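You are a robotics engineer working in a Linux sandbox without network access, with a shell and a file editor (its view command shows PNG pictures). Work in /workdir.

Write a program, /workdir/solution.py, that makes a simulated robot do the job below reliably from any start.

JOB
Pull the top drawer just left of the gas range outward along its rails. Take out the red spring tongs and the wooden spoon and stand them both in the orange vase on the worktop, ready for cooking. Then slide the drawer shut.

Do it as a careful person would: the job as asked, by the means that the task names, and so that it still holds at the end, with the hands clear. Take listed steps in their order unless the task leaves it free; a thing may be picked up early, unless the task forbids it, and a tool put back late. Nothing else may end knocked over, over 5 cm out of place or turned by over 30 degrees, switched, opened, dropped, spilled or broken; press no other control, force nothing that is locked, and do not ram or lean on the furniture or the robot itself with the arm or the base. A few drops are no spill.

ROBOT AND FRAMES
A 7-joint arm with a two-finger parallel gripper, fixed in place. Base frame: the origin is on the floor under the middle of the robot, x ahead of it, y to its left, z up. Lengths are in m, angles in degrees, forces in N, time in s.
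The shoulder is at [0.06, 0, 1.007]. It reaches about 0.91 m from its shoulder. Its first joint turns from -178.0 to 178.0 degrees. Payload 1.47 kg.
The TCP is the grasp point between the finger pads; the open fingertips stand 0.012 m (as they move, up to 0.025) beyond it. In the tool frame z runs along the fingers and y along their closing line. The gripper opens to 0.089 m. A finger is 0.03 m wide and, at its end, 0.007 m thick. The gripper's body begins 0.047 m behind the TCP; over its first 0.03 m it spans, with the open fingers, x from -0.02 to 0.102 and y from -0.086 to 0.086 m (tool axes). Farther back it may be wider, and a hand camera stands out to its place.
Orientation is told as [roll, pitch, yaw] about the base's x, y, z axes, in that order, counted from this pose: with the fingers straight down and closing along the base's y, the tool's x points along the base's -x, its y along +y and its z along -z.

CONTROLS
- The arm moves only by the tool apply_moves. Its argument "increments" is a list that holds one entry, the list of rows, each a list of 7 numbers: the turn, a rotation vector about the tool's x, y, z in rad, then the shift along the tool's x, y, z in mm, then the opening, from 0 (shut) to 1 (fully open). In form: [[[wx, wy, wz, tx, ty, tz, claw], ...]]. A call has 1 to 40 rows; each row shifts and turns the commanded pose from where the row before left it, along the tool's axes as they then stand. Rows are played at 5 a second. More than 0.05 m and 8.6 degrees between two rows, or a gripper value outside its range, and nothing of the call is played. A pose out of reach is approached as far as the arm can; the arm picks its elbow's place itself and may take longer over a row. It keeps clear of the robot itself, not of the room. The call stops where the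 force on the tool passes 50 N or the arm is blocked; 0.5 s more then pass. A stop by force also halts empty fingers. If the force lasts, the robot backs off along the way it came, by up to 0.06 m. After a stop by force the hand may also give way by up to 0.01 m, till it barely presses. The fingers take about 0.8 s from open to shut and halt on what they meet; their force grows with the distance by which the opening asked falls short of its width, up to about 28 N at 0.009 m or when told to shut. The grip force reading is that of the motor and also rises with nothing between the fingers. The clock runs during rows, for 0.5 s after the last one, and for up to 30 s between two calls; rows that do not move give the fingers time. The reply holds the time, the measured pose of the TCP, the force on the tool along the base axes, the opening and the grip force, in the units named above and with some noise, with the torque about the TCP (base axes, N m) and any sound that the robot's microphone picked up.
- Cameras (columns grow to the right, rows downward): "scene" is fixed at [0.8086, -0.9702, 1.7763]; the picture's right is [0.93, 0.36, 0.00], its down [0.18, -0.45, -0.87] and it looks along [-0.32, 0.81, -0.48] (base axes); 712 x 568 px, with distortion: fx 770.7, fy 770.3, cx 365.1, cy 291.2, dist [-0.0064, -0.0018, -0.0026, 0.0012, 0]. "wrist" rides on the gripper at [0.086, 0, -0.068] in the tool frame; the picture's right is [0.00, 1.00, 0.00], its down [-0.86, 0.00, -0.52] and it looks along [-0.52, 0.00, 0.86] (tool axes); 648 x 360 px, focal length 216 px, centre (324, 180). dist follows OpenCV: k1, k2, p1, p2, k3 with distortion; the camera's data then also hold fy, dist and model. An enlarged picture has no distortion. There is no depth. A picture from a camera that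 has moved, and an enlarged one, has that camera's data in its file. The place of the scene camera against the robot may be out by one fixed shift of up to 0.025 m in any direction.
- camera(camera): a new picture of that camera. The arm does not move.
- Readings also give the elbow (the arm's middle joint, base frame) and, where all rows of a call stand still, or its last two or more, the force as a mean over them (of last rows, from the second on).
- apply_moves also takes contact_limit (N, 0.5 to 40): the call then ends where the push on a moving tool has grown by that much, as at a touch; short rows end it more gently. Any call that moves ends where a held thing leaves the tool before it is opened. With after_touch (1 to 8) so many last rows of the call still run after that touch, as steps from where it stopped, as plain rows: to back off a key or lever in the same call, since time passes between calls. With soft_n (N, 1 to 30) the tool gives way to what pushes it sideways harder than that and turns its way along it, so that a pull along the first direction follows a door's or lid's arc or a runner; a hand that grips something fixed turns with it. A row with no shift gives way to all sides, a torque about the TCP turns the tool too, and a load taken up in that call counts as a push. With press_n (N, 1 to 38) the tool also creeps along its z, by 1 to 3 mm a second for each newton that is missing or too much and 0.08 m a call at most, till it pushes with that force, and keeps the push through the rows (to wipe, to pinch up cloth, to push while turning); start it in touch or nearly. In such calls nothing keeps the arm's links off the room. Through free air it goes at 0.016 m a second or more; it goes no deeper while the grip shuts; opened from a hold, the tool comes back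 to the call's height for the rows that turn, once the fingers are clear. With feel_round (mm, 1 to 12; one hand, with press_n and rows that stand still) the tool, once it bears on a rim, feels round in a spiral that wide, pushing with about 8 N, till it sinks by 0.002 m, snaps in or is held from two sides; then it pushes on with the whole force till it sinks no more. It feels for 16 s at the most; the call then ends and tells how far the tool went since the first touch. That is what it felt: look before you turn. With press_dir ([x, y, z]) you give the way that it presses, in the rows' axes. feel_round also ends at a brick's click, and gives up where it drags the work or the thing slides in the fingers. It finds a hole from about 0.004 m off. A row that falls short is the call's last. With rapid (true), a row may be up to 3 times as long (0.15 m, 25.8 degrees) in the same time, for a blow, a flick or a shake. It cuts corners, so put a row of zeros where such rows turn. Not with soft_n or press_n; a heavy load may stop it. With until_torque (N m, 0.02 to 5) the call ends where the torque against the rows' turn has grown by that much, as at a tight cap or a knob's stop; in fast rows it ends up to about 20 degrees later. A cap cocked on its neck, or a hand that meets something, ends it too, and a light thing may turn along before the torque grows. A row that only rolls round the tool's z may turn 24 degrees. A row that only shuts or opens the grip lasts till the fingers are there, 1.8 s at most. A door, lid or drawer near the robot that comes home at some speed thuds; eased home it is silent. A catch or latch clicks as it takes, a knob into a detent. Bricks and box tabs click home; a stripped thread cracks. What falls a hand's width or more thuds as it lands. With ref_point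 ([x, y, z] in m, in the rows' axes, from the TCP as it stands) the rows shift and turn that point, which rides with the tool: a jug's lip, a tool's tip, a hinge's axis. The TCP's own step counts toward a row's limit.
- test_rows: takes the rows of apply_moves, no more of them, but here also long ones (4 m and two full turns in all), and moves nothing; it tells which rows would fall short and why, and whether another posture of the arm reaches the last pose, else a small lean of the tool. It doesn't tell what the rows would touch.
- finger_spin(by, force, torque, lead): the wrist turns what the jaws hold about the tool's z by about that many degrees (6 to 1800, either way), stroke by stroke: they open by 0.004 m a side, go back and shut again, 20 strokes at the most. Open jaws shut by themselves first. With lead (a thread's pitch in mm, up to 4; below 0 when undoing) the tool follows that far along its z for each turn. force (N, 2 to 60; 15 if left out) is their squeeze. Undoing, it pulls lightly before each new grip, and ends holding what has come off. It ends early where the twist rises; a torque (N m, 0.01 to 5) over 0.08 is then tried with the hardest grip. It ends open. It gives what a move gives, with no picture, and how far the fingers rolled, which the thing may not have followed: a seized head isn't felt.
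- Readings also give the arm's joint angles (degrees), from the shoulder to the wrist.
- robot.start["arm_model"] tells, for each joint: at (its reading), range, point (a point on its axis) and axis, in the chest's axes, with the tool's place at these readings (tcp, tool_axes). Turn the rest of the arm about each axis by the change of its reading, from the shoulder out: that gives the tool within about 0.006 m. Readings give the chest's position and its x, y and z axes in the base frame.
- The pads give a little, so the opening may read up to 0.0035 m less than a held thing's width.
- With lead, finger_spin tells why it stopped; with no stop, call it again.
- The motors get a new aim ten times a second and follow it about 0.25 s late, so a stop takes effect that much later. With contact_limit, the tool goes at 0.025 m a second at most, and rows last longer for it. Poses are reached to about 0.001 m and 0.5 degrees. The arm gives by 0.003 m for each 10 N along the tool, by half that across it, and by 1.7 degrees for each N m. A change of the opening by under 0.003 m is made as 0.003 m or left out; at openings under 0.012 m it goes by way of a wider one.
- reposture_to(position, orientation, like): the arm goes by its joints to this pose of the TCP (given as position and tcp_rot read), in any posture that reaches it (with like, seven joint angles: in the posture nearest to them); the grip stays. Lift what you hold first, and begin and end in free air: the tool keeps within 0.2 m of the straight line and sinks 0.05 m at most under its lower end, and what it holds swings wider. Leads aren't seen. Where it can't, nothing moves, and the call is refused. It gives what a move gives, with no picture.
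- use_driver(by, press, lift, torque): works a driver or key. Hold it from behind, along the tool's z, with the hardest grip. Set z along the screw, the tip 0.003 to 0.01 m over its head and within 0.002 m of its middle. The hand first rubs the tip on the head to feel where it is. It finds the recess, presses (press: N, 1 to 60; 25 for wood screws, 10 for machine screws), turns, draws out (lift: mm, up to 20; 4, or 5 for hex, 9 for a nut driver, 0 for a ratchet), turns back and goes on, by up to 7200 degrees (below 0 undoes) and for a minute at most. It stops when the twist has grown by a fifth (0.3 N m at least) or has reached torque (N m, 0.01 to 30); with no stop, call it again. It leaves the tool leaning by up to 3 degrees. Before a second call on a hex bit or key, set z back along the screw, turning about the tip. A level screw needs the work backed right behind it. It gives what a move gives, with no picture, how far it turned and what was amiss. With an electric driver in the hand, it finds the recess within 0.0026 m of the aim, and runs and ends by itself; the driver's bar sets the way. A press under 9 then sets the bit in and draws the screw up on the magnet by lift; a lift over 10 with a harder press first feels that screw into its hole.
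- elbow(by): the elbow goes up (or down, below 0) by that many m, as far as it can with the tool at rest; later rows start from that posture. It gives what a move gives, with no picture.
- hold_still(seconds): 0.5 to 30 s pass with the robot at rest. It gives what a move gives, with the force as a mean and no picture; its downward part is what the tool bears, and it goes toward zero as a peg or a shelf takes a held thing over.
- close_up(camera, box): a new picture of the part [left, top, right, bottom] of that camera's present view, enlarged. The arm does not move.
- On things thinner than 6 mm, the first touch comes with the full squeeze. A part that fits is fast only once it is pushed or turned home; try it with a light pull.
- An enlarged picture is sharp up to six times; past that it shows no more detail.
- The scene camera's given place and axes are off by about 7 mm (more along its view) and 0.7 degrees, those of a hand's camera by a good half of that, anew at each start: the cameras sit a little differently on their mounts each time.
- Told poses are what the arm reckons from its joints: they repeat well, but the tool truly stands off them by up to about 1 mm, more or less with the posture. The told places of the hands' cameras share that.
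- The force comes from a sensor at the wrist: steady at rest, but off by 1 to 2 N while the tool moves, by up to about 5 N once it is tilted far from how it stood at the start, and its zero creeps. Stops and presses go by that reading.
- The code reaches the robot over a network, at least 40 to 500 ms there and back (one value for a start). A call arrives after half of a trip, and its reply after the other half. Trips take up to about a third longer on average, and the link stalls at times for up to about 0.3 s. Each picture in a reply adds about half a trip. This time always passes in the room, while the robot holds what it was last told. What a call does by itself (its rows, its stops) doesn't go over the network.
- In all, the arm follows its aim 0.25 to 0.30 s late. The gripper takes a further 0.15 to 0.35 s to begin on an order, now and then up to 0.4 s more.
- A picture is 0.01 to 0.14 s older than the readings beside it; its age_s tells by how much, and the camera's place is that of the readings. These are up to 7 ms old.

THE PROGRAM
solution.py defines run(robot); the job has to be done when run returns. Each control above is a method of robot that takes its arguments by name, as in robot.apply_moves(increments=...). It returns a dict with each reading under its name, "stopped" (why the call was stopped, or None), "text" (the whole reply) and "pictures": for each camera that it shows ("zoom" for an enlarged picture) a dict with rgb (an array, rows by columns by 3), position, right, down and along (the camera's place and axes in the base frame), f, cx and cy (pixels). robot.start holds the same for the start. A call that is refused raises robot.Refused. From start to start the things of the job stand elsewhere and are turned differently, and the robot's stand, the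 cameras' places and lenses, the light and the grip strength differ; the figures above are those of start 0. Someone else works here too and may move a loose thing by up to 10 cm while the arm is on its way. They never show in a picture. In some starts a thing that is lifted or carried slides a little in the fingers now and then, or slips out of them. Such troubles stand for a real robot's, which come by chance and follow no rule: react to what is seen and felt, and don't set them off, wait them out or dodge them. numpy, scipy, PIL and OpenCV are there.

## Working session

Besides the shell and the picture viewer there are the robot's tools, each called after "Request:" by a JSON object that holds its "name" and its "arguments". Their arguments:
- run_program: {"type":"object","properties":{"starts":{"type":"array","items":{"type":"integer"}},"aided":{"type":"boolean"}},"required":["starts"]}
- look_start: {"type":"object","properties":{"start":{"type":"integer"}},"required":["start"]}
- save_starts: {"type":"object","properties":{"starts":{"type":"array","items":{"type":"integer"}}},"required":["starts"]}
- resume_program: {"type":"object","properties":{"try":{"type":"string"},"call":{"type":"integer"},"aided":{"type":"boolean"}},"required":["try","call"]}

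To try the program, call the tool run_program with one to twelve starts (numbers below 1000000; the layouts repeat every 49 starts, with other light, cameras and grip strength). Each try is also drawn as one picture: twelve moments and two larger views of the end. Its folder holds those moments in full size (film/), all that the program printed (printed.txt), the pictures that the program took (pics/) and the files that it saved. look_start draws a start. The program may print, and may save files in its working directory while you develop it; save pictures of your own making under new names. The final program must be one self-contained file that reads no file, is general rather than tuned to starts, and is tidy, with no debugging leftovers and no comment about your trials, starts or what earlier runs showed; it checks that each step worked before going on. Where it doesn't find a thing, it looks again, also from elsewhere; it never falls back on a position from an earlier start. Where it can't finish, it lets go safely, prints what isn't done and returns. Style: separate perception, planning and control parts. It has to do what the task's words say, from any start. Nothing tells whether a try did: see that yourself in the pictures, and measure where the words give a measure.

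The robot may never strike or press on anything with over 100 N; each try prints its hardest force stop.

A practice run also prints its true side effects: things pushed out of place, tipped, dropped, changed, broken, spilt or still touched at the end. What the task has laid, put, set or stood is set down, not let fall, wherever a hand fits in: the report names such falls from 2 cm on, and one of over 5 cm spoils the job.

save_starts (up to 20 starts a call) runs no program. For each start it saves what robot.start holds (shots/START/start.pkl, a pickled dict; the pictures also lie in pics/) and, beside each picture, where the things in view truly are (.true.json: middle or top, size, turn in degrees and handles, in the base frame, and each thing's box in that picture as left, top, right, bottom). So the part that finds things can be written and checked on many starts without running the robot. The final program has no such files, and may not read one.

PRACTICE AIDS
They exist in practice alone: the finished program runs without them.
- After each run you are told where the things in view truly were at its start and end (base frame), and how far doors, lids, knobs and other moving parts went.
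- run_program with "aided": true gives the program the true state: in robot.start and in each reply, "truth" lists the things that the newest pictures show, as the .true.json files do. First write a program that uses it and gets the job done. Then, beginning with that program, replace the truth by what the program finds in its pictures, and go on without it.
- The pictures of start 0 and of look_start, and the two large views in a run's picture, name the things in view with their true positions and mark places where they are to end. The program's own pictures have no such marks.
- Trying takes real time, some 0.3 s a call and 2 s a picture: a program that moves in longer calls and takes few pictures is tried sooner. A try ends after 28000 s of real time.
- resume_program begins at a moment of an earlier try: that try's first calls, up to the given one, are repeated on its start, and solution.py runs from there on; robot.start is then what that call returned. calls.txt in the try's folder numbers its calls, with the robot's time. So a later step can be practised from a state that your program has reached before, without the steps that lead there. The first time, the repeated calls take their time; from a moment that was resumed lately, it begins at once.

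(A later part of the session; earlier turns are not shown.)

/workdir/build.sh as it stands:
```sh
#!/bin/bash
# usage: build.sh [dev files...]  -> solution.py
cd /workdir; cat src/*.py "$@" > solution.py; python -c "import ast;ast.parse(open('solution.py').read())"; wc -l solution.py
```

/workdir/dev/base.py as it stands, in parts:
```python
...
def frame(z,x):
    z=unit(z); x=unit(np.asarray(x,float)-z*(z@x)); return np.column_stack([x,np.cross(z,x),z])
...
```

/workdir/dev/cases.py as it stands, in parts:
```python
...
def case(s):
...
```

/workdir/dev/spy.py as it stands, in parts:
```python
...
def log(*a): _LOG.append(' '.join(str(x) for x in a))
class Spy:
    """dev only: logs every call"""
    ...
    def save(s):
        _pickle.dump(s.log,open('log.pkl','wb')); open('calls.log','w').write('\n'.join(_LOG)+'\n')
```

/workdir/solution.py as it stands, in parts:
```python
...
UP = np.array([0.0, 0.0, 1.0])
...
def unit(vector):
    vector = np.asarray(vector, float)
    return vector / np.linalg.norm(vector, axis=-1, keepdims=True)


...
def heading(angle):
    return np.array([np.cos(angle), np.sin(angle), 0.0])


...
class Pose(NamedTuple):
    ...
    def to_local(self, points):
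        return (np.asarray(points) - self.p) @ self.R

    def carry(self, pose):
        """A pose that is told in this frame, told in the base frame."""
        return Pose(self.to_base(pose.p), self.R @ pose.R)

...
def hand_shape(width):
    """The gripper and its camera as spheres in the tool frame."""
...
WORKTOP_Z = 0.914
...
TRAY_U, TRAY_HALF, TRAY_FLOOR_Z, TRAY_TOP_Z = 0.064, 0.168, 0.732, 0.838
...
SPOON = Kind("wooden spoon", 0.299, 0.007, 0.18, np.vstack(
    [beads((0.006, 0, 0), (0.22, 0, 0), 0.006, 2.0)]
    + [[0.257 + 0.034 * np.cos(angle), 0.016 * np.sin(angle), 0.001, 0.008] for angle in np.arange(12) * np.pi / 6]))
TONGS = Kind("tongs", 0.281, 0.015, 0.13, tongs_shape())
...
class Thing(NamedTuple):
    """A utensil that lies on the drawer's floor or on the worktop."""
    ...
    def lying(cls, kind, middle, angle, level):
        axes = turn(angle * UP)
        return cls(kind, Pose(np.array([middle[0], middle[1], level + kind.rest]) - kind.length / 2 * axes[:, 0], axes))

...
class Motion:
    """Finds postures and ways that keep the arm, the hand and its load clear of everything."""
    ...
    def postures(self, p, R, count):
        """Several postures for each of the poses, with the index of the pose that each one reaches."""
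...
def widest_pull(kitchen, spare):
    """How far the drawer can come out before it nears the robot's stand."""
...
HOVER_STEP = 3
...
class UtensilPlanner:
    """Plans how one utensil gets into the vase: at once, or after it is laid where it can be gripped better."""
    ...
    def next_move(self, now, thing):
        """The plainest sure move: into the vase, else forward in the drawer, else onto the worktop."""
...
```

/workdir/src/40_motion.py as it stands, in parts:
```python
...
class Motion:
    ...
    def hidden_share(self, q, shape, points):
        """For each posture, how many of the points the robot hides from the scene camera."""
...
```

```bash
            way = [pose.carry(tool) for pose in standing_way(facing, -lean * unit(outward + kitchen.u), *room)]
            away = [way[-1].shifted(0.3 * max(back - 0.05, 0) * UP - back * facing) for back in (0, 0.025, 0.05, 0.08, 0.11)]
            gap = min(motion.path_gap(way, hand), motion.path_gap(away, opened),
                      motion.path_gap(way, loaded, ignore=("vase", "worktop", *kitchen.standing)) - 0.01,
                      motion.path_gap(way[:HOVER_STEP + 1], loaded) + 0.002)
            if gap > 0.003:
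                ways_in.append(way)
                ways_out.append(away)
                costs.append(100 * max(0.012 - gap, 0) + 1.5 * lean + 0.3 * swing ** 2)
    visits = motion.visits(ways_in, ways_out, loaded, opened, costs, 6) if ways_in else []
    if not visits:
        return []
    watched = kitchen.vase + np.arange(0.03, 0.3, 0.04)[:, None] * UP
    hidden = motion.hidden_share(np.array([visit.postures[HOVER_STEP] for visit in visits]), hand, watched)
    return sorted((visit._replace(cost=visit.cost + 1.5 * share) for visit, share in zip(visits, hidden)),
                  key=lambda visit: visit.cost)


''')
sub(f,'PLAIN_COST = 6.5\n','PLAIN_COST = 7.0\nHOVER_STEP = 3\n')
sub(f,'''    def next_move(self''','''    def shun(self, grip):
        """Makes a grip that has failed less likely to be chosen again."""
        for grips in (self.standing_grips, self.dragging_grips, self.laying_grips):
            grips[:] = sorted((other._replace(cost=other.cost + 2) if other.tool is grip.tool else other for other in grips),
                              key=lambda other: other.cost)

    def next_move(self''')
sub(f,'''        """The plainest sure move: into the vase, else forward in the drawer, else onto the worktop."""
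''','''        """The plainest sure move: into the vase, else forward in the drawer, else onto the worktop."""
        self.stands.clear()
''')
s=open(f).read().rstrip('\n')+'''


def stand_held(motion, now, kind, grip):
    """The move that stands a utensil in the vase which is in the hand already, or None."""
    move = best_move(motion, now, kind, [(grip, [Visit(now[None], [], [], 0)], vase_visits(motion, kind, grip))])
    return move and move[1]


def lay_held(motion, now, thing, grip):
    """The move that lays a utensil on the worktop which is in the hand already, or None."""
    tips = grip.tool.place(hand_shape(grip.opening))
    rise = max(-thing.kind.rest - (tips[:, 2] - tips[:, 3]).min(), 0)
    for _, place in places_on_worktop(motion, thing)[:60]:
        laid = Thing(thing.kind, place.pose.shifted(rise * UP))
        move = best_move(motion, now, thing.kind,
                         [(grip, [Visit(now[None], [], [], 0)], ground_visits(motion, laid, grip, False))], laid)
        if move:
            return move[1]
    return None


'''
open(f,'w').write(s)
E
cat > src/42_views.py <<'E'
def plan_view(motion, now, eyes, points, width):
    """A way to a posture in which the hand camera shows the points from one of the places, or None."""
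    shape, aim_axes = hand_shape(width), tool_axes([-0.36, 0, 1], [1, 0, 0])
    poses, costs = [], []
    for rank, eye in enumerate(eyes):
        sight = tool_axes(points.mean(0) - eye, [1, 0.01, 0.02])
        for roll in np.radians(np.arange(0, 360, 30)):
            axes = sight @ turn(roll * UP) @ aim_axes.T
            pose = Pose(eye - axes @ CAMERA_PLACE, axes)
            if motion.path_gap([pose], shape) > 0.03:
                poses.append([pose])
                costs.append(8 * (1 - shown_share(pose, points, width)) + 0.1 * rank)
    if not poses:
        return None
    index, postures, gaps = motion.options(poses, shape, count=8)
    if len(index) == 0:
        return None
    costs = (np.array(costs)[index] + motion.strain(postures, gaps)
             + 0.25 * np.linalg.norm(postures[:, 0] - now, axis=1))
    for k in [k for k in np.argsort(costs) if gaps[k, 0] > ARM_CLEARANCE + 0.008][:4]:
        way = motion.route(now, postures[k, 0], shape)
        if way:
            return way
    return None


# A lookout is a list of places for the hand camera and a list of points for it to show, in the kitchen's axes.

def corner_lookouts(kitchen):
    """Over the worktop's corner by the range, with the vase in sight."""
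    points = [(0, -0.2, WORKTOP_Z), (0, 0.25, WORKTOP_Z), (0.35, -0.2, WORKTOP_Z), (0, 0, WORKTOP_Z),
              kitchen.frame.to_local(kitchen.vase + 0.08 * UP)]
    return [([(u + back, v + aside, z + rise) for back in (0, -0.04) for rise in (0, 0.05) for aside in (0, -0.07, 0.07)], points)
            for u, v, z in ((0.09, 0, 1.27), (0.09, -0.05, 1.24), (0.07, 0.06, 1.22), (0.1, 0, 1.3))]


def drawer_lookouts(kitchen):
    """Over the open drawer, then from its front under the worktop, then from its sides."""
    front = FRONT_U[0] - kitchen.pull
    whole = list(product((front + 0.035, 0.03), (-0.16, 0, 0.16), [TRAY_FLOOR_Z])) + [(front, 0, FRONT_TOP_Z)]
    deep = list(product((-0.05, 0.2), (-0.16, 0, 0.16), [TRAY_FLOOR_Z]))
    return [([(front / 2 - 0.02, v, z) for z in (1.04, 1.09) for v in (0, -0.04, 0.04)], whole),
            ([(max(front, -0.18), v, z) for z in (0.95, 0.98, 1.02) for v in (0, -0.05, 0.05)], deep),
            *(([(front / 2, side * v, z) for z in (1.04, 1.09) for v in (0.1, 0.06)], whole) for side in (-1, 1))]


def worktop_lookouts(kitchen, expected):
    """Over the place where a utensil is expected, if any, then over each part of the worktop."""
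    middles = [kitchen.frame.to_local(expected.ends.mean(0))[:2]] if expected else []
    return [([(u - back, v, z) for back in (0, 0.08, 0.16) for z in (1.22, 1.28)],
             list(product((u - 0.15, u, u + 0.15), (v - 0.15, v, v + 0.15), [WORKTOP_Z])))
            for u, v in middles + [(0.15, -0.05), (0.15, 0.2), (0.35, 0.05)]]


def vase_lookouts(kitchen, shoulder):
    """Beside the vase, toward the robot and to either side of that."""
    vase, toward = kitchen.frame.to_local(kitchen.vase), unit((shoulder - kitchen.vase) * [1, 1, 0]) @ kitchen.frame.R
    points = [vase + (0, 0, height) for height in (0.05, 0.17, 0.24, 0.3)]
    return [([vase + turn(np.radians(bearing + aside) * UP) @ toward * distance + 0.3 * UP
              for distance in (0.26, 0.32) for aside in (0, -15, 15)], points) for bearing in (0, -40, 40)]


E
cat > src/60_control.py <<'E'
# ======================================================================
# Control: the hand and the cameras
# ======================================================================

class Hand:
    """Moves the robot and keeps its latest readings."""

    def __init__(self, robot):
        self.robot, self.arm = robot, Arm(robot.start)
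        self._note(robot.start)
        self.claw = float(np.clip(self.width / FULL_OPENING, 0, 1))

    def _note(self, reply):
        turned = Rotation.from_euler("xyz", reply["tcp_rot"], degrees=True).as_matrix()
        self.pose = Pose(np.array(reply["position"], float), turned @ FINGERS_DOWN)
        self.q = np.radians(reply["joint angles"])
        self.width = round(float(reply["grip_width"]), 4)
        self.stopped = reply["stopped"]
        return not self.stopped

    def _play(self, rows, **options):
        return all(self._note(self.robot.apply_moves(increments=[rows[first:first + 40]], **options))
                   for first in range(0, len(rows), 40))

    @property
    def holding(self):
        return self.claw == 0 and self.width > 0.002

    def glide(self, poses, step=0.03, **options):
        """Straight moves of the tool through the poses; False if they were stopped or fell short."""
        path = subdivide([self.pose, *poses], step, 7.0)
        rows = [[*map(float, first.R.T @ turn_between(first.R, second.R)),
                 *map(float, 1000 * first.to_local(second.p)), self.claw]
                for first, second in zip(path, path[1:])]
        if self._play(rows, **options) and np.linalg.norm(self.pose.p - path[-1].p) > 0.012:
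            self.stopped = "the arm fell short"
        return not self.stopped

    def shift(self, shift, **options):
        return self.glide([self.pose.shifted(shift)], **options)

    def set_width(self, width):
        self.claw = float(np.clip(width / FULL_OPENING, 0, 1))
        return self._play([[0.0] * 6 + [self.claw]])

    def rest(self, seconds):
        self._note(self.robot.hold_still(seconds=seconds))

    def swing(self, corners):
        """Moves by the joints through the corner postures, in hops that stay near a straight line."""
        return all(self._hop(first, second) for first, second in zip(corners, corners[1:]))

    def _hop(self, first, second, depth=0):
        places = self.arm.tool_at(np.linspace(first, second, 11))[0]
        bulge = np.linalg.norm(places - np.linspace(places[0], places[-1], 11), axis=1).max()
        sink = min(places[0, 2], places[-1, 2]) - places[:, 2].min()
        if bulge < 0.08 and sink < 0.025 and np.abs(second - first).max() < 1.6:
            goal = self.arm.pose_at(second)
            with warnings.catch_warnings():
                warnings.simplefilter("ignore")
                angles = Rotation.from_matrix(goal.R @ FINGERS_DOWN).as_euler("xyz", degrees=True)
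            try:
                return self._note(self.robot.reposture_to(
                    position=goal.p.tolist(), orientation=angles.tolist(), like=np.degrees(second).tolist()))
            except self.robot.Refused as refusal:
                self.stopped = str(refusal)
                if depth >= 3:
                    return False
        middle = (first + second) / 2
        return self._hop(first, middle, depth + 1) and self._hop(middle, second, depth + 1)


class Cameras:
    """Takes pictures, with each camera put where it truly is and the robot's own body marked in them."""

    def __init__(self, robot, hand):
        self.robot, self.hand = robot, hand
        self.wrist_error, self.scene_offset = np.zeros(4), np.zeros(3)
        self.finger_views = []
        self.told_scene = View(robot.start["pictures"]["scene"])

    def _picture(self, camera):
        return self.robot.camera(camera=camera)["pictures"][camera]

    def _links(self):
        arm = self.hand.arm
        return np.column_stack([arm.shape_at(self.hand.q[None])[0][0], arm.radii])

    def calibrate_wrist(self):
        """Measures how the hand camera sits on its mount; False while the fingers have not shown clearly."""
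        self.finger_views.append(View(self._picture("wrist"), self.hand.pose, self.hand.width))
        self.wrist_error, clarity = hand_camera_error(self.finger_views)
        return clarity >= 30

    def wrist(self):
        view = View(self._picture("wrist"), self.hand.pose, self.hand.width)
        view.correct(self.wrist_error)
        view.cover_hand()
        view.cover_spheres(np.vstack([self._links()[self.hand.arm.link_of < 5], MAST]))
        return view

    def scene(self, vase=None):
        """The scene camera's view; with the vase's place, a close-up of that and the space above it."""
        if vase is None:
            view = View(self._picture("scene"))
        else:
            middle, depth = self.told_scene.project(vase + 0.18 * UP - self.scene_offset)
            reach = 0.3 * self.told_scene.focal / depth
            box = np.clip([middle - reach, middle + reach], 0, self.told_scene.size)
            view = View(self.robot.close_up(camera="scene", box=[int(edge) for edge in box.ravel()])["pictures"]["zoom"])
        view.camera = view.camera.shifted(self.scene_offset)
        view.cover_spheres(np.vstack([self._links(), self.hand.pose.place(hand_shape(self.hand.width)), MAST]))
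        return view


E
cat > src/70_job.py <<'E'
# ======================================================================
# Control: the job
# ======================================================================

class Job:
    """The steps of the job, each with its checks and its way of recovering."""

    def __init__(self, robot):
        self.hand = Hand(robot)
        self.cameras = Cameras(robot, self.hand)
        self.home = self.hand.q
        self.kitchen = self.motion = None

    # ------------------------------------------------------------------ moving about

    def insist(self, went_well, complaint=None):
        if not went_well:
            raise Mishap(complaint or self.hand.stopped)

    def go_to(self, posture):
        way = self.motion.route(self.hand.q, posture, hand_shape(self.hand.width))
        self.insist(way, "there is no clear way")
        self.insist(self.hand.swing(way))

    def rest_of(self, way):
        """The poses of a way that are still ahead of the tool."""
        nearest = int(np.argmin([np.linalg.norm(pose.p - self.hand.pose.p) for pose in way]))
        return way[min(nearest + 1, len(way) - 1):]

    def finish_way(self, way):
        """Goes on to the end of a way, whatever stopped the hand before."""
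        return any(self.hand.glide(self.rest_of(way), step=0.02) for _ in range(2))

    def tour(self, lookouts):
        """Takes the hand camera to each of the lookouts that it can reach, pausing there."""
        for eyes, points in lookouts:
            frame = self.kitchen.frame
            way = plan_view(self.motion, self.hand.q, frame.to_base(eyes), frame.to_base(points), self.hand.width)
            if way and self.hand.swing(way):
                yield

    def withdraw(self):
        """Takes the hand back to where it started, clear of everything."""
        try:
            self.go_to(self.home)
        except Mishap as mishap:
            print("The arm stays where it is:", mishap)

    # ------------------------------------------------------------------ finding things

    def survey(self):
        """Finds the furniture and the vase: roughly from afar, then exactly from over the worktop's corner."""
        for angle in np.radians([0, -35, 35]):
            if angle:
                self.hand.swing([self.hand.q, self.home + angle * np.eye(7)[0]])
            views = [self.cameras.scene(), self.cameras.wrist()]
            vase = next((vase for vase in map(find_vase, views) if vase is not None), None)
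            if vase is not None:
                self.kitchen = Kitchen(find_kitchen(views, vase)[0], vase, doubt=0.05)
                self.motion = Motion(self.hand.arm, self.kitchen, views[0].camera.p)
                if self.measure_kitchen():
                    self.cameras.scene_offset = scene_camera_offset(views[0], self.kitchen.vase)
                    return
                self.withdraw()
        raise Trouble("the worktop with the vase was not found")

    def measure_kitchen(self):
        kitchen, lookouts = self.kitchen, corner_lookouts(self.kitchen)
        vase_seen = edges_seen = False
        for _ in self.tour(lookouts):
            calibrated = self.cameras.calibrate_wrist()
            view = self.cameras.wrist()
            vase, match = fit_vase(view, kitchen.vase, 0.1)
            if match > 0.5:
                kitchen.vase, vase_seen = vase, True
            view.cover_vase(kitchen.vase)
            place, clarity = fit_kitchen(view, kitchen.place, 0.06)
            if clarity.min() > 0.4:
                kitchen.move_to(place)
                kitchen.doubt, edges_seen = 0.0, True
                if calibrated and match > 0.5 and kitchen.frame.to_local(view.camera.p)[0] > 0.025:
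                    break
        return vase_seen and edges_seen

    def track_vase(self, view):
        """Follows the vase in a picture; tells how far it has moved, or None if it does not show."""
        vase, match = fit_vase(view, self.kitchen.vase, 0.01)
        if match < 0.5:
            vase, match = fit_vase(view, self.kitchen.vase, 0.12)
        if match < 0.5:
            return None
        moved = np.linalg.norm(vase - self.kitchen.vase)
        if moved > 0.004:
            self.kitchen.move_vase(vase)
        return moved

    def look_over(self, support, wanted):
        """Notes what lies in the drawer or on the worktop, looking from more places while something is missing."""
        kitchen = self.kitchen
        before = {name: thing for name, thing in kitchen.lying.items() if thing.support == support}
        elsewhere = (set(kitchen.lying) - set(before) - {wanted.name}) | set(kitchen.standing)
        if support == "floor":
            kinds, lookouts = (TONGS, SPOON, TURNER), drawer_lookouts(kitchen)
        else:
            kinds, lookouts = (TONGS, SPOON), worktop_lookouts(kitchen, before.get(wanted.name))
        kinds = [kind for kind in kinds if kind.name not in elsewhere]
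        needed = {kind.name for kind in kinds if support == "floor" or kind is wanted}
        views, found = [], {}
        for _ in self.tour(lookouts):
            views.append(self.cameras.wrist())
            if support == "floor":
                kitchen.pull = measure_pull(views[-1], kitchen, 0.03) or kitchen.pull
            views[-1].cover_kitchen(kitchen)
            found = find_each(kinds, views, lambda views, kind: find_lying(views, kind, kitchen, support))
            if needed <= set(found) or (wanted.name in found and len(views) > 1):
                break
        if wanted.name in before:
            del kitchen.lying[wanted.name]
        kitchen.lying.update(found)
        return found.get(wanted.name)

    def find(self, kind):
        """The utensil as it lies now: looked for first where it was last, then everywhere else."""
        self.track_vase(self.cameras.scene(self.kitchen.vase))
        self.hand.set_width(FULL_OPENING)
        last = self.kitchen.lying.get(kind.name)
        for support in ("worktop", "floor") if last and last.support == "worktop" else ("floor", "worktop"):
            thing = self.look_over(support, kind)
            if thing:
                return thing
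        raise Trouble(f"the {kind.name} cannot be found")

    def check_vase(self):
        """Notes how the utensils that were stood in the vase stand now, and forgets any that is not there."""
        kitchen, found = self.kitchen, {}
        kinds = [kind for kind in (TONGS, SPOON) if kind.name in kitchen.standing]
        self.hand.set_width(FULL_OPENING)
        views = []
        for _ in self.tour(vase_lookouts(kitchen, self.hand.arm.shoulder)):
            pair = [self.cameras.scene(kitchen.vase), self.cameras.wrist()]
            if self.track_vase(pair[0]) is None:
                self.track_vase(pair[1])
            for view in pair:
                view.cover_vase(kitchen.vase)
            views += pair
            found = find_each(kinds, views, lambda views, kind: find_standing(views, kind, kitchen.vase))
            if len(found) == len(kinds):
                break
        if views:
            kitchen.standing = found

    # ------------------------------------------------------------------ the drawer

    def open_drawer(self):
        self.slide_drawer(min(DRAWER_TRAVEL - 0.01, widest_pull(self.kitchen, 0.004)))
        if self.kitchen.pull < 0.08:
            raise Trouble("the drawer would not open")

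    def shut_drawer(self):
        self.slide_drawer(0.0)
        if self.kitchen.pull > 0:
            raise Trouble("the drawer would not shut")

    def slide_drawer(self, goal):
        """Slides the drawer to the goal by its handle, or by its front board where the handle is out of reach."""
        kitchen, hand = self.kitchen, self.hand
        for _ in range(6):
            if abs(kitchen.pull - goal) <= (0.015 if goal else 0):
                return
            plans = [plan_slide(self.motion, hand.q, bar_grips(kitchen), BAR_OPENING, goal, ("bar",))]
            if not plans[0] or abs(plans[0].goal - goal) > 0.01:
                plans.append(plan_slide(self.motion, hand.q, front_grips(kitchen), FRONT_OPENING, goal, ("front",)))
            plan = min(filter(None, plans), key=lambda plan: abs(plan.goal - goal), default=None)
            try:
                self.insist(plan, "no grip is within reach")
                self.slide_once(plan)
            except Mishap as mishap:
                print("The drawer:", mishap)

    def slide_once(self, plan):
        kitchen, hand = self.kitchen, self.hand
        hand.set_width(plan.opening)
        self.go_to(plan.posture)
        try:
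            self.insist(hand.glide([plan.grip.backed(0.03)], step=0.02) and hand.glide([plan.grip], contact_limit=8))
            hand.set_width(0)
            self.insist(0.007 < hand.width < plan.opening - 0.012, "it is not between the fingers")
            start, gripped = kitchen.pull, hand.pose
            lag = 0.004 * np.sign(plan.goal - start)
            slid = hand.glide([gripped.shifted((start - (plan.goal or 0.02) - lag) * kitchen.u)], step=0.016)
            home = slid and plan.goal == 0 and self.press_home()
            kitchen.pull = max(start + (gripped.p - hand.pose.p) @ kitchen.u - lag, 0.001)
            if home and kitchen.pull < 0.015:
                kitchen.pull = 0.0
        finally:
            hand.set_width(plan.opening)
            hand.glide([hand.pose.backed(0.07)])

    def press_home(self):
        """Eases the drawer in till it stops; True once a harder push takes it no farther."""
        hand = self.hand
        for attempt, force in enumerate((10, 16, 24, 32)):
            before = hand.pose.p
            stopped = not hand.shift(0.035 * self.kitchen.u, step=0.004, contact_limit=force)
            if attempt and stopped and (hand.pose.p - before) @ self.kitchen.u < 0.003:
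                return True
        return False

    # ------------------------------------------------------------------ the utensils

    def bring_to_vase(self, kind):
        """Moves the utensil, by as many grips as that takes, till it is seen standing in the vase."""
        planner, unplanned = UtensilPlanner(self.motion, kind), 0
        for _ in range(12):
            thing = self.find(kind)
            move = planner.next_move(self.hand.q, thing)
            if not move:
                unplanned += 1
                if unplanned == 2:
                    raise Trouble(f"no grip on the {kind.name} is within reach")
                continue
            try:
                self.carry_out(thing, move)
            except Mishap as mishap:
                print(f"The {kind.name}: {mishap}")
                planner.shun(move.grip)
                if self.hand.holding:
                    self.set_aside(thing, move.grip)
            if kind.name in self.kitchen.standing:
                return
        raise Trouble(f"the {kind.name} would not go into the vase")

    def carry_out(self, thing, move):
        self.take(thing, move)
        if not move.carry:
            return self.drag(move)
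        self.lift(thing, move)
        if move.laid:
            return self.lay(move)
        self.stand(thing.kind, move)
        self.check_vase()
        self.insist(thing.kind.name in self.kitchen.standing, "it does not stand in the vase")

    def take(self, thing, move):
        """Goes down to the utensil till the fingertips touch what it lies on, and closes the jaws."""
        hand, grip, way = self.hand, move.grip, move.pick.way_in
        hand.set_width(grip.opening)
        self.go_to(move.pick.first)
        self.insist(self.motion.can_follow(hand.q, way + move.pick.way_out, hand_shape(grip.opening)),
                    "the arm cannot follow the way")
        self.aim(thing, grip)
        try:
            self.insist(hand.glide(way[:-2], contact_limit=10))
            aside = self.aim(thing, grip)
            down = [pose.shifted(aside) for pose in way[-3:]]
            hand.glide([*down, down[-1].shifted(-0.005 * UP)], contact_limit=3)
            self.insist(hand.pose.p[2] < down[-1].p[2] + 0.005, "the fingers met something on their way down")
            hand.shift(0.0006 * UP)
            hand.set_width(0)
            self.check_hold(grip)
        except Mishap:
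            hand.set_width(grip.opening)
            self.finish_way(way[::-1])
            raise
        del self.kitchen.lying[thing.kind.name]

    def aim(self, thing, grip):
        """Checks that the utensil still lies where it was seen, and tells the shift that centres the jaws on it."""
        view, tongs = self.cameras.wrist(), self.kitchen.lying.get(TONGS.name)
        view.cover_kitchen(self.kitchen)
        if tongs and thing.kind is not TONGS:
            view.cover_tongs(tongs.pose)
        place = np.array([np.clip(grip.tool.p[0], 0, thing.kind.length), 0, 0])
        sighting = fit_lying(Matcher(thing.kind, [view]), thing, 0.008, place[0])
        if sighting.shown < 16:
            return np.zeros(3)
        along, across, _ = thing.pose.to_local(sighting.pose.to_base(place)) - place
        turned = np.linalg.norm(turn_between(thing.pose.R, sighting.pose.R))
        self.insist(sighting.sure and abs(along) < 0.018 and abs(across) < 0.008 and turned < 0.07,
                    "it does not lie where it was seen")
        aside = across * thing.pose.R[:, 1]
        return aside if grip_gap(self.motion, Thing(thing.kind, thing.pose.shifted(aside)), grip) > 0.002 else aside / 3

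    def check_hold(self, grip):
        self.insist(0.4 * grip.width < self.hand.width < 1.3 * grip.width + 0.004, "it is not between the fingers")

    def let_go(self, grip, laid, way_out):
        self.hand.set_width(grip.opening)
        self.finish_way(way_out)
        self.kitchen.lying[laid.kind.name] = laid

    def drag(self, move):
        self.hand.glide([pose.shifted(0.002 * UP) for pose in move.pick.way_out[1:]], contact_limit=8)
        self.let_go(move.grip, move.laid, move.pick.way_out + move.put.way_out)

    def lift(self, thing, move):
        """Lifts the utensil into free air; if it is caught on the way, puts it back."""
        hand, way = self.hand, move.pick.way_out
        if hand.glide(way[1:], contact_limit=10):
            return self.check_hold(move.grip)
        reason = hand.stopped
        hand.rest(0.5)
        if hand.holding:
            hand.glide(self.rest_of(way[::-1]), contact_limit=6)
            self.let_go(move.grip, thing, move.pick.way_in[::-1])
        else:
            self.finish_way(way)
        raise Mishap(reason)

    def carry(self, move):
        self.insist(self.hand.swing([self.hand.q, *move.carry[1:]]))
        self.insist(self.hand.holding, "it is not between the fingers")

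    def lay(self, move):
        hand, way = self.hand, move.put.way_in
        self.carry(move)
        self.insist(self.motion.can_follow(hand.q, way, hand_shape(move.grip.width)), "the arm cannot follow the way")
        if hand.glide(way[:-2], step=0.02):
            hand.glide([*way[-2:], way[-1].shifted(-0.008 * UP)], contact_limit=5)
        if hand.holding and hand.pose.p[2] > way[-1].p[2] + 0.015:
            self.finish_way(way[::-1])
            raise Mishap("something is in the way of laying it down")
        self.let_go(move.grip, move.laid, move.put.way_out)

    def held_now(self, kind, grip, scene):
        """The grip with the utensil's pose in it as the cameras show that."""
        tool, views = self.hand.pose, [scene, self.cameras.wrist()]
        for view in views:
            view.cover_kitchen(self.kitchen)
        sighting = fit_held(views, kind, tool, grip.held)
        if not sighting.sure:
            return grip
        held = tool.inverse().carry(sighting.pose)
        return grip._replace(held=held, tool=held.inverse())

    def set_aside(self, thing, grip):
        """Lays a utensil that is still in the hand on the worktop."""
        for _ in range(3):
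            seen = self.held_now(thing.kind, grip, self.cameras.scene(self.kitchen.vase))
            move = next(filter(None, (lay_held(self.motion, self.hand.q, thing, option) for option in (seen, grip))), None)
            try:
                self.insist(move, "there is no place to lay it")
                return self.lay(move)
            except Mishap as mishap:
                print(f"The {thing.kind.name}: {mishap}")
                if not self.hand.holding:
                    return
        raise Trouble(f"the {thing.kind.name} could not be laid down")

    def stand(self, kind, move):
        """Stands the held utensil in the vase, planning anew after each try that does not reach its floor."""
        gripped, self.kitchen.snags = move.grip, np.zeros((0, 4))
        for attempt in range(6):
            grip, done = self.try_to_stand(kind, move, gripped, 0.016 if attempt < 3 else 0.035)
            if done:
                return
            move = stand_held(self.motion, self.hand.q, kind, grip)
            self.insist(move, "it cannot be stood in the vase as it is held")
        raise Mishap("it does not reach the vase's floor")

    def try_to_stand(self, kind, move, gripped, tolerance):
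        """One try at the vase; tells the grip as it was last seen, and whether the utensil was left standing."""
        hand, kitchen, grip, planned_vase = self.hand, self.kitchen, move.grip, self.kitchen.vase
        self.carry(move)
        way = move.put.way_in
        moved = self.track_vase(self.cameras.scene(kitchen.vase))
        if (moved or 0) > 0.015 or not self.motion.can_follow(hand.q, way, hand_shape(grip.width)):
            return grip, False
        for _ in range(3):
            self.insist(hand.glide(self.rest_of(way[:HOVER_STEP + 1]), step=0.02))
            scene = self.cameras.scene(kitchen.vase)
            self.track_vase(scene)
            grip = self.held_now(kind, gripped, scene)
            way = [tool.carry(move.grip.held).shifted(kitchen.vase - planned_vase).carry(grip.held.inverse())
                   for tool in move.put.way_in]
            if not (self.motion.path_gap(way, hand_shape(grip.width)) > 0
                    and self.motion.can_follow(hand.q, way[HOVER_STEP:], hand_shape(grip.width))):
                return grip, False
            if np.linalg.norm(way[HOVER_STEP].to_base(grip.held.p) - hand.pose.to_base(grip.held.p)) < 0.01:
                break
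        last = way[-1].carry(grip.held)
        hand.glide([*way[HOVER_STEP:], way[-1].shifted(-0.015 * last.R[:, 0])], contact_limit=3)
        self.insist(hand.holding, "it is not between the fingers")
        grip = self.held_now(kind, gripped, self.cameras.scene(kitchen.vase))
        standing = hand.pose.carry(grip.held)
        passing = standing.p + standing.R[:, 0] * (VASE_NECK_Z - standing.p[2]) / standing.R[2, 0]
        if standing.p[2] < VASE_FLOOR_Z + tolerance and np.linalg.norm((passing - kitchen.vase)[:2]) < 0.033:
            hand.set_width(release_opening(kind, grip))
            kitchen.standing[kind.name] = Thing(kind, standing)
            away = move.put.way_out
            self.finish_way([hand.pose.shifted(pose.p - away[0].p) for pose in away])
            return grip, True
        kitchen.snags = np.vstack([kitchen.snags, [*standing.p, 0.008]])
        self.insist(self.finish_way(way[::-1]))
        return grip, False


def run(robot):
    job, undone = Job(robot), []

    def attempt(step, *arguments):
        try:
            step(*arguments)
            return True
        except Trouble as trouble:
            undone.append(str(trouble))
            return False

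    if attempt(job.survey):
        if attempt(job.open_drawer):
            for kind in (TONGS, SPOON):
                attempt(job.bring_to_vase, kind)
        attempt(job.shut_drawer)
        job.withdraw()
    print("Not done: " + "; ".join(undone) if undone else "Done: both utensils stand in the vase and the drawer is shut.")
E
python - <<'E'
f='/workdir/dev/lib.py'; s=open(f).read()
s=s.replace("k=Kitchen(H,np.arctan2(u[1],u[0])); k.vase=V; return k","return Kitchen([H[0],H[1],np.arctan2(u[1],u[0])],np.array([V[0],V[1],WORKTOP_Z]))")
open(f,'w').write(s)
E
cat dev/cases.py dev/plan_all.py; cat > /tmp/t13.py <<'E'
exec(open('/tmp/heldlib.py').read())
ims=[]; tongs={}
for c in C:
    V=c['stood']; t0=time.time(); kind=c['kind']
    if kind is SPOON and c['s'] in tongs:
        for v in V: v.cover_tongs(tongs[c['s']])
    s=find_standing(V,kind,c['vase'])
    if not s: print(c['s'],kind.name,'NONE',c['tst']['foot_top_z']); continue
    if kind is TONGS: tongs[c['s']]=s.pose
    p=s.pose; nk=p.p+p.R[:,0]*(VASE_NECK_Z-p.p[2])/p.R[2,0]; f=unit(V[0].tool.R[:,2]*[1,1,0]); A=np.array([f,np.cross(UP,f)])
    print(c['s'],kind.name,'%.0f/%.0f'%s[1:],'foot',(A@(p.p-c['vase'])*1e3).round(),'z%.3f'%p.p[2],c['tst']['foot_top_z'][0],'neck',(A@(nk-c['vase'])*1e3).round(),'herr',((p.to_base(c['hl'])-c['tst']['handles'][0])*1e3).round(),'%.1fs'%(time.time()-t0),flush=True)
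E
OMP_NUM_THREADS=1 python /tmp/t13.py
```

```text
exec(open('/workdir/dev/lib.py').read())
import time
SUR={int(k):v for k,v in json.load(open('/workdir/dev/survey.json')).items()}
def case(s):
    k=true_kitchen(s); st=start_of(s%49); arm=Arm(st); m=Motion(arm,k); k.pull=min(.39,widest_pull(k,.006))
    d=SUR.get(s)
    if not d or 'tongs' not in d:
        keys=[x for x in sorted(SUR) if 'tongs' in SUR[x]]; d=SUR[keys[s%len(keys)]]
    T={}
    for kind in (TONGS,SPOON,TURNER):
        u,v,yaw=d[kind.name]; a=k.angle+np.radians(yaw); c=k.at(u-k.pull,v,0)
        if kind is TONGS: c=c-.014*heading(a+np.pi/2)-.0065*heading(a)
        T[kind.name]=Thing.lying(kind,c,a,TRAY_FLOOR_Z); k.loose[kind.name]=T[kind.name].spheres
    return k,m,T,np.radians(st['joint angles']),d
def gdesc(g):
    c=g.tool.p+g.tool.R[:,2]*g.tool.p[2]/-g.tool.R[2,2]
    return 'L%.3f y%+.2f tilt%+.0f cam%+d roll%+.0f'%(c[0],c[1],np.degrees(np.arcsin(-g.tool.R[0,2])),np.sign(g.tool.R[0,0]),np.degrees(np.arctan2(g.tool.R[1,2],-g.tool.R[2,2])))
def gdesc(g):
    c=g.tool.p+g.tool.R[:,2]*g.tool.p[2]/-g.tool.R[2,2]; z=g.held.R[:,0]
    return 'L%.0f y%.0f t%.0f c%d r%.0f'%(c[0]*1e3,c[1]*1e3,np.degrees(np.arcsin(-z[2])),np.sign(z[0]),np.degrees(np.arccos(np.clip(g.tool.R[:,1]@g.held.R[1],-1,1))))
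exec(open('/workdir/dev/cases.py').read())
for s in map(int,sys.argv[1:]):
    k,m,T,q,d=case(s); out=[]; 
    for kind in (TONGS,SPOON):
        t0=time.time(); P=UtensilPlanner(m,kind); th=T[kind.name]; msg=[]
        for _ in range(4):
            mv=P.next_move(q,th)
            if not mv: msg.append('NONE'); break
            msg.append(('stand' if not mv.laid else 'lay' if mv.carry else 'drag')+' '+gdesc(mv.grip)+' %.1f'%mv.pick.cost); q=mv.put.last
            if not mv.laid: break
            th=mv.laid; k.loose[kind.name]=th.spheres
        out.append('%s %.0fs: '%(kind.name[0],time.time()-t0)+', '.join(msg))
        del k.loose[kind.name]
        k.leaning=unit((k.vase-m.arm.shoulder)*[1,1,0])
    print(s,' | '.join(out),flush=True)
14 tongs 42/53 foot [-14.  -4.] z0.922 0.928 neck [ 4. -6.] herr [ 5. -7.  6.] 2.4s
2 tongs 49/52 foot [-12.   5.] z0.917 0.928 neck [9. 2.] herr [0. 0. 3.] 2.3s
2 wooden spoon 24/24 foot [ 20. -13.] z0.911 0.909 neck [-23. -18.] herr [17. -7. -5.] 2.1s
20 tongs 54/57 foot [-1.  1.] z0.916 0.928 neck [13.  0.] herr [2. 4. 1.] 2.3s
20 wooden spoon 25/39 foot [-1.  9.] z0.954 1.161 neck [ 7. 21.] herr [  88.  163. -208.] 2.0s
25 tongs 34/44 foot [-3.  8.] z0.914 0.928 neck [9. 3.] herr [ 3.  4. -1.] 2.4s
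25 wooden spoon 20/22 foot [ 24. -18.] z0.919 0.912 neck [10. 20.] herr [31. -2.  2.] 2.0s
26 tongs 60/61 foot [-8. -2.] z0.914 0.928 neck [ 8. -0.] herr [-0. -3. -0.] 2.4s
26 wooden spoon NONE [1.039, 1.296]
34 tongs 44/47 foot [-8.  9.] z0.913 0.928 neck [9. 4.] herr [ 1.  1. -2.] 2.4s
34 wooden spoon 13/18 foot [ 17. -14.] z0.939 0.911 neck [13. 21.] herr [28. 22. 20.] 2.0s
41 tongs 52/65 foot [-20.  -9.] z0.919 0.927 neck [ 4. -3.] herr [ 3. -8.  4.] 2.3s
41 wooden spoon 22/36 foot [22.  0.] z0.954 1.035 neck [-22.  -1.] herr [ 27.  22. -75.] 2.0s
43 wooden spoon 39/45 foot [-31.  -5.] z0.922 0.915 neck [18. -1.] herr [4. 0. 4.] 2.0s
5 tongs 56/59 foot [-17.  -2.] z0.919 0.928 neck [ 5. -0.] herr [ 2. -4.  3.] 2.3s
5 wooden spoon 32/34 foot [ 26. -15.] z0.921 0.911 neck [-16.  -3.] herr [-8.  9.  2.] 2.1s
6 tongs 48/57 foot [-16.  -1.] z0.919 0.928 neck [ 6. -2.] herr [-3.  3.  2.] 2.3s
6 wooden spoon NONE [0.934, 1.219]
7 tongs 50/58 foot [-18.   1.] z0.915 0.927 neck [6. 0.] herr [-2.  5. -0.] 2.3s
7 wooden spoon 17/29 foot [21. -3.] z0.922 0.91 neck [-13. -18.] herr [ 17. -21.   5.] 2.0s
```

```bash
cd /workdir && cat > dev/p9.py <<'E'

# ---- dev tracing only (truth is read for the log, never used by the program)
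def true_thing(T,kind):
    t=T.get(kind.name)
    if not t: return None
    a=np.radians(t['yaw']); c=np.array(t['centre'])
    if kind is TONGS:
        h=np.array(t['handles'][0]); s=np.sign((h-c)@heading(a+np.pi/2))
        c=c+s*.0125*heading(a+np.pi/2)-.009*heading(a)
    return Thing.lying(kind,c,a,WORKTOP_Z if c[2]>.9 else TRAY_FLOOR_Z)
def gdesc(g):
    c=g.tool.p+g.tool.R[:,2]*g.tool.p[2]/-g.tool.R[2,2]; z=g.held.R[:,0]
    return 'L%.0f t%.0f c%d r%.0f'%(c[0]*1e3,np.degrees(np.arcsin(-z[2])),np.sign(z[0]),np.degrees(np.arccos(np.clip(g.tool.R[:,1]@g.held.R[1],-1,1))))
def mm(x): return np.round(np.array(x)*1000).astype(int).tolist()
_print=print
def print(*a,**k): log('PRINT',*a); _print(*a,end=' | ')
def _wrap(cls,name,after=None,before=None):
    f=getattr(cls,name)
    def g(s,*a,**k):
        log('>',name,*([before(s,*a)] if before else []))
        try: r=f(s,*a,**k)
        except (Mishap,Trouble) as e: log('<',name,'RAISES',e); raise
        if after:
            try: log('<',name,after(s,r,*a))
            except Exception as e: log('<',name,'logerr',repr(e))
        return r
    setattr(cls,name,g)
def _T(s): return s.hand.robot.truth
def _a_survey(s,r):
    k=s.kitchen; d=_T(s)['pan cabinet right drawer']; u=-unit(d['axis'])
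    return 'kitchen err',mm(k.frame.to_local(d['handles'][0])[:2]),round(np.degrees(np.cross(u,k.u)[2]),2),'vase',mm((k.vase-_T(s)['vase']['centre'])[:2]),'cam',mm(s.cameras.wrist_error),'scene',mm(s.cameras.scene_offset)
def _a_look(s,r,support,wanted):
    k=s.kitchen; out=[support,'pull %.3f true %.3f'%(k.pull,_T(s)['pan cabinet right drawer']['now'])]
    for n,th in k.lying.items():
        t=true_thing(_T(s),th.kind); e=t.pose.to_local(th.ends)-[[0,0,0],[th.kind.length,0,0]]
        out.append('%s %s tilt%s at %s'%(n[:3],mm([e[0,0],e[0,1],e[1,1]]),_T(s)[n]['tilt'],np.round(k.frame.to_local(t.ends)[:,:2].ravel(),2).tolist()))
    return 'FOUND' if r else 'NONE',out
def _b_carry(s,thing,move):
    d=('stand' if not move.laid else 'lay' if move.carry else 'drag')+' '+gdesc(move.grip); _print(thing.kind.name[0].upper()+':'+d.split(' c')[0],end=' '); return thing.kind.name,d,'cost %.1f %.1f'%(move.pick.cost,move.put.cost)
def _a_held(s,r,kind,grip,scene):
    tool=s.hand.pose; p=tool.carry(r.held); t=_T(s)[kind.name]
    return 'UNSURE' if r is grip else '','foot moved',mm(r.held.p-grip.held.p),'foot-vase',mm(p.p-s.kitchen.vase),'true handle in model',mm(p.to_local(t['handles'][0])),'true foot z',t['foot_top_z'][0]
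def _a_check(s,r):
    k=s.kitchen; return [(n[:3],'foot',mm(th.pose.p-k.vase),'handle',mm(th.pose.to_local(_T(s)[n]['handles'][0])),_T(s)[n]['foot_top_z']) for n,th in k.standing.items()]
_wrap(Job,'survey',_a_survey); _wrap(Job,'look_over',_a_look); _wrap(Job,'carry_out',None,_b_carry); _wrap(Job,'held_now',_a_held); _wrap(Job,'check_vase',_a_check)
_wrap(Job,'aim',lambda s,r,*a:mm(r)); _wrap(Job,'track_vase',lambda s,r,*a:(r and round(r,3),mm((s.kitchen.vase-_T(s)['vase']['centre'])[:2])))
_wrap(Job,'slide_once',lambda s,r,p:'goal %.3f pull %.3f'%(p.goal,s.kitchen.pull)); _wrap(Job,'try_to_stand',lambda s,r,*a:(r[1],r[1] or _print('(retry)',end=' '))[0])
for _n in ('lift','lay','drag','set_aside','withdraw','press_home'): _wrap(Job,_n)
_run=run
def run(robot):
    robot=Spy(robot)
    try: _run(robot)
    except Exception:
        import traceback; log(traceback.format_exc()); _print(traceback.format_exc()[-700:])
    finally: robot.save()
E
python - <<'E'
f='/workdir/dev/cases.py'; s=open(f).read()
s=s.replace("m=Motion(arm,k); k.pull=min(.39,widest_pull(k,.006))","m=Motion(arm,k,np.array(st['pictures']['scene']['position'])); k.pull=min(.39,widest_pull(k,.006))")
s=s.replace("k.loose[kind.name]=T[kind.name].spheres","k.lying[kind.name]=T[kind.name]")
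open(f,'w').write(s)
open('/workdir/dev/plan_all.py','w').write('''exec(open('/workdir/dev/cases.py').read())
for s in map(int,sys.argv[1:]):
    k,m,T,q,d=case(s); out=[]; 
    for kind in (TONGS,SPOON):
        t0=time.time(); P=UtensilPlanner(m,kind); th=T[kind.name]; msg=[]
        for _ in range(5):
            mv=P.next_move(q,th)
            if not mv: msg.append('NONE'); break
            msg.append(('stand' if not mv.laid else 'lay' if mv.carry else 'drag')+' '+gdesc(mv.grip)+' %.1f/%.1f'%(mv.pick.cost,mv.put.cost)); q=mv.put.last
            if not mv.laid:
                p=mv.put.way_in[-1].carry(mv.grip.held); k.standing[kind.name]=Thing(kind,p)
                w=k.vase+np.arange(.03,.3,.04)[:,None]*UP; msg.append('hid%.1f'%m.hidden_share(mv.put.postures[HOVER_STEP][None],hand_shape(.01),w)[0]); break
            th=mv.laid; k.lying[kind.name]=th
        out.append('%s %.0fs: '%(kind.name[0],time.time()-t0)+', '.join(msg))
        del k.lying[kind.name]
    print(s,' | '.join(out),flush=True)
''')
E
./build.sh dev/spy.py dev/p9.py; export OMP_NUM_THREADS=1; (python dev/plan_all.py 0 1 2 3 4 5 6 7 8 10 11 12 > /tmp/pa1.txt 2>&1 &  python dev/plan_all.py 14 17 18 20 24 25 26 34 41 45 46 >/tmp/pa2.txt 2>&1; wait); cat /tmp/pa1.txt /tmp/pa2.txt; python -m pyflakes solution.py 2>/dev/null | head
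```

```text
2333 solution.py
0 t 3s: stand L215 y-27 t10 c-1 r0 0.8/0.5, hid0.0 | w 2s: stand L200 y0 t-10 c-1 r0 0.9/0.7, hid0.0
1 t 3s: stand L195 y-25 t-0 c-1 r0 0.9/0.3, hid0.0 | w 2s: stand L200 y0 t-10 c1 r0 0.3/0.4, hid0.0
2 t 3s: stand L215 y-27 t10 c-1 r0 0.5/0.5, hid0.0 | w 2s: stand L200 y0 t-0 c-1 r0 0.4/0.9, hid0.0
3 t 2s: stand L195 y-25 t-0 c1 r0 0.6/0.2, hid0.0 | w 2s: stand L200 y0 t-10 c-1 r0 0.5/0.3, hid0.0
4 t 7s: stand L195 y25 t-10 c-1 r24 1.1/0.5, hid0.0 | w 2s: stand L200 y0 t-10 c-1 r0 2.0/1.0, hid0.0
5 t 2s: stand L215 y-27 t-0 c-1 r0 0.2/0.3, hid0.0 | w 1s: stand L200 y0 t-10 c-1 r0 2.1/1.6, hid0.0
6 t 3s: stand L215 y-27 t-0 c-1 r12 1.3/0.1, hid0.0 | w 2s: stand L200 y0 t-0 c-1 r0 0.4/0.7, hid0.0
7 t 3s: stand L195 y25 t-0 c1 r0 1.9/0.2, hid0.0 | w 3s: stand L190 y0 t-0 c1 r0 1.3/0.8, hid0.0
8 t 3s: stand L195 y25 t-10 c-1 r24 0.9/0.7, hid0.0 | w 2s: stand L200 y0 t-0 c-1 r0 0.2/0.4, hid0.0
10 t 3s: stand L195 y25 t-0 c-1 r12 0.5/0.2, hid0.0 | w 3s: stand L190 y0 t-0 c-1 r0 0.6/1.2, hid0.0
11 t 6s: stand L195 y25 t-0 c-1 r12 1.6/0.2, hid0.0 | w 3s: drag L135 y0 t-10 c-1 r0 0.6/0.6, stand L200 y0 t-0 c-1 r0 0.4/0.6, hid0.0
12 t 3s: stand L195 y25 t-0 c-1 r12 0.8/0.9, hid0.0 | w 3s: drag L115 y0 t-0 c-1 r0 0.3/0.3, stand L200 y0 t-10 c-1 r0 0.4/0.6, hid0.1
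14 t 8s: stand L215 y-27 t30 c1 r12 3.2/0.6, hid0.0 | w 4s: lay L15 y0 t-10 c1 r0 3.2/-0.0, stand L200 y0 t-10 c-1 r0 -0.0/1.5, hid0.0
17 t 2s: stand L215 y-27 t-0 c1 r12 1.9/0.5, hid0.0 | w 2s: stand L190 y0 t10 c1 r0 1.0/1.5, hid0.0
18 t 3s: stand L215 y27 t10 c1 r12 2.4/0.5, hid0.0 | w 5s: drag L55 y0 t-0 c1 r0 4.1/4.1, lay L135 y0 t-20 c-1 r0 2.4/0.6, stand L200 y0 t-0 c-1 r0 -0.0/0.3, hid0.0
20 t 9s: lay L95 y14 t-30 c-1 r24 3.6/-0.0, stand L195 y25 t-0 c-1 r0 -0.0/0.7, hid0.0 | w 1s: stand L200 y0 t20 c-1 r0 2.1/1.5, hid0.0
24 t 13s: stand L215 y27 t20 c1 r12 1.7/0.7, hid0.0 | w 6s: drag L75 y0 t-10 c1 r0 1.6/1.6, lay L115 y0 t-0 c-1 r0 1.6/-0.0, stand L200 y0 t-0 c1 r0 -0.0/1.1, hid0.0
25 t 21s: drag L135 y18 t-10 c-1 r12 2.2/2.2, lay L95 y14 t-0 c1 r0 1.7/0.0, stand L215 y-27 t-20 c1 r0 0.0/0.7, hid0.0 | w 9s: drag L115 y0 t-0 c-1 r0 0.8/0.8, lay L95 y0 t-10 c1 r0 1.8/-0.0, stand L200 y0 t-10 c1 r0 -0.0/0.8, hid0.0
26 t 9s: lay L95 y14 t-30 c-1 r0 3.9/-0.0, stand L195 y-25 t10 c-1 r0 -0.0/0.8, hid0.0 | w 7s: lay L15 y0 t-20 c-1 r0 5.1/0.1, stand L200 y0 t-0 c-1 r0 -0.0/1.8, hid0.3
34 t 8s: drag L135 y18 t-10 c-1 r24 2.0/2.0, lay L115 y16 t-0 c-1 r0 1.4/-0.0, stand L195 y-25 t-0 c-1 r0 -0.0/0.7, hid0.0 | w 6s: lay L55 y0 t-20 c-1 r0 2.2/-0.0, stand L200 y0 t-0 c-1 r0 -0.0/0.4, hid0.0
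41 t 9s: stand L250 y-30 t-0 c-1 r0 3.4/0.5, hid0.0 | w 6s: drag L55 y0 t10 c1 r0 5.4/5.4, lay L135 y0 t-20 c-1 r0 3.1/-0.0, stand L200 y0 t-0 c-1 r0 -0.0/0.8, hid0.0
45 t 3s: drag L135 y-18 t-20 c-1 r0 1.6/1.6, stand L195 y25 t-0 c-1 r0 0.0/1.7, hid0.0 | w 2s: stand L200 y0 t-0 c-1 r0 0.6/1.6, hid0.0
46 t 4s: stand L215 y-27 t10 c-1 r0 1.6/0.1, hid0.0 | w 11s: lay L95 y0 t-10 c1 r0 2.7/-0.0, stand L200 y0 t-20 c1 r0 0.2/0.6, hid0.1
```

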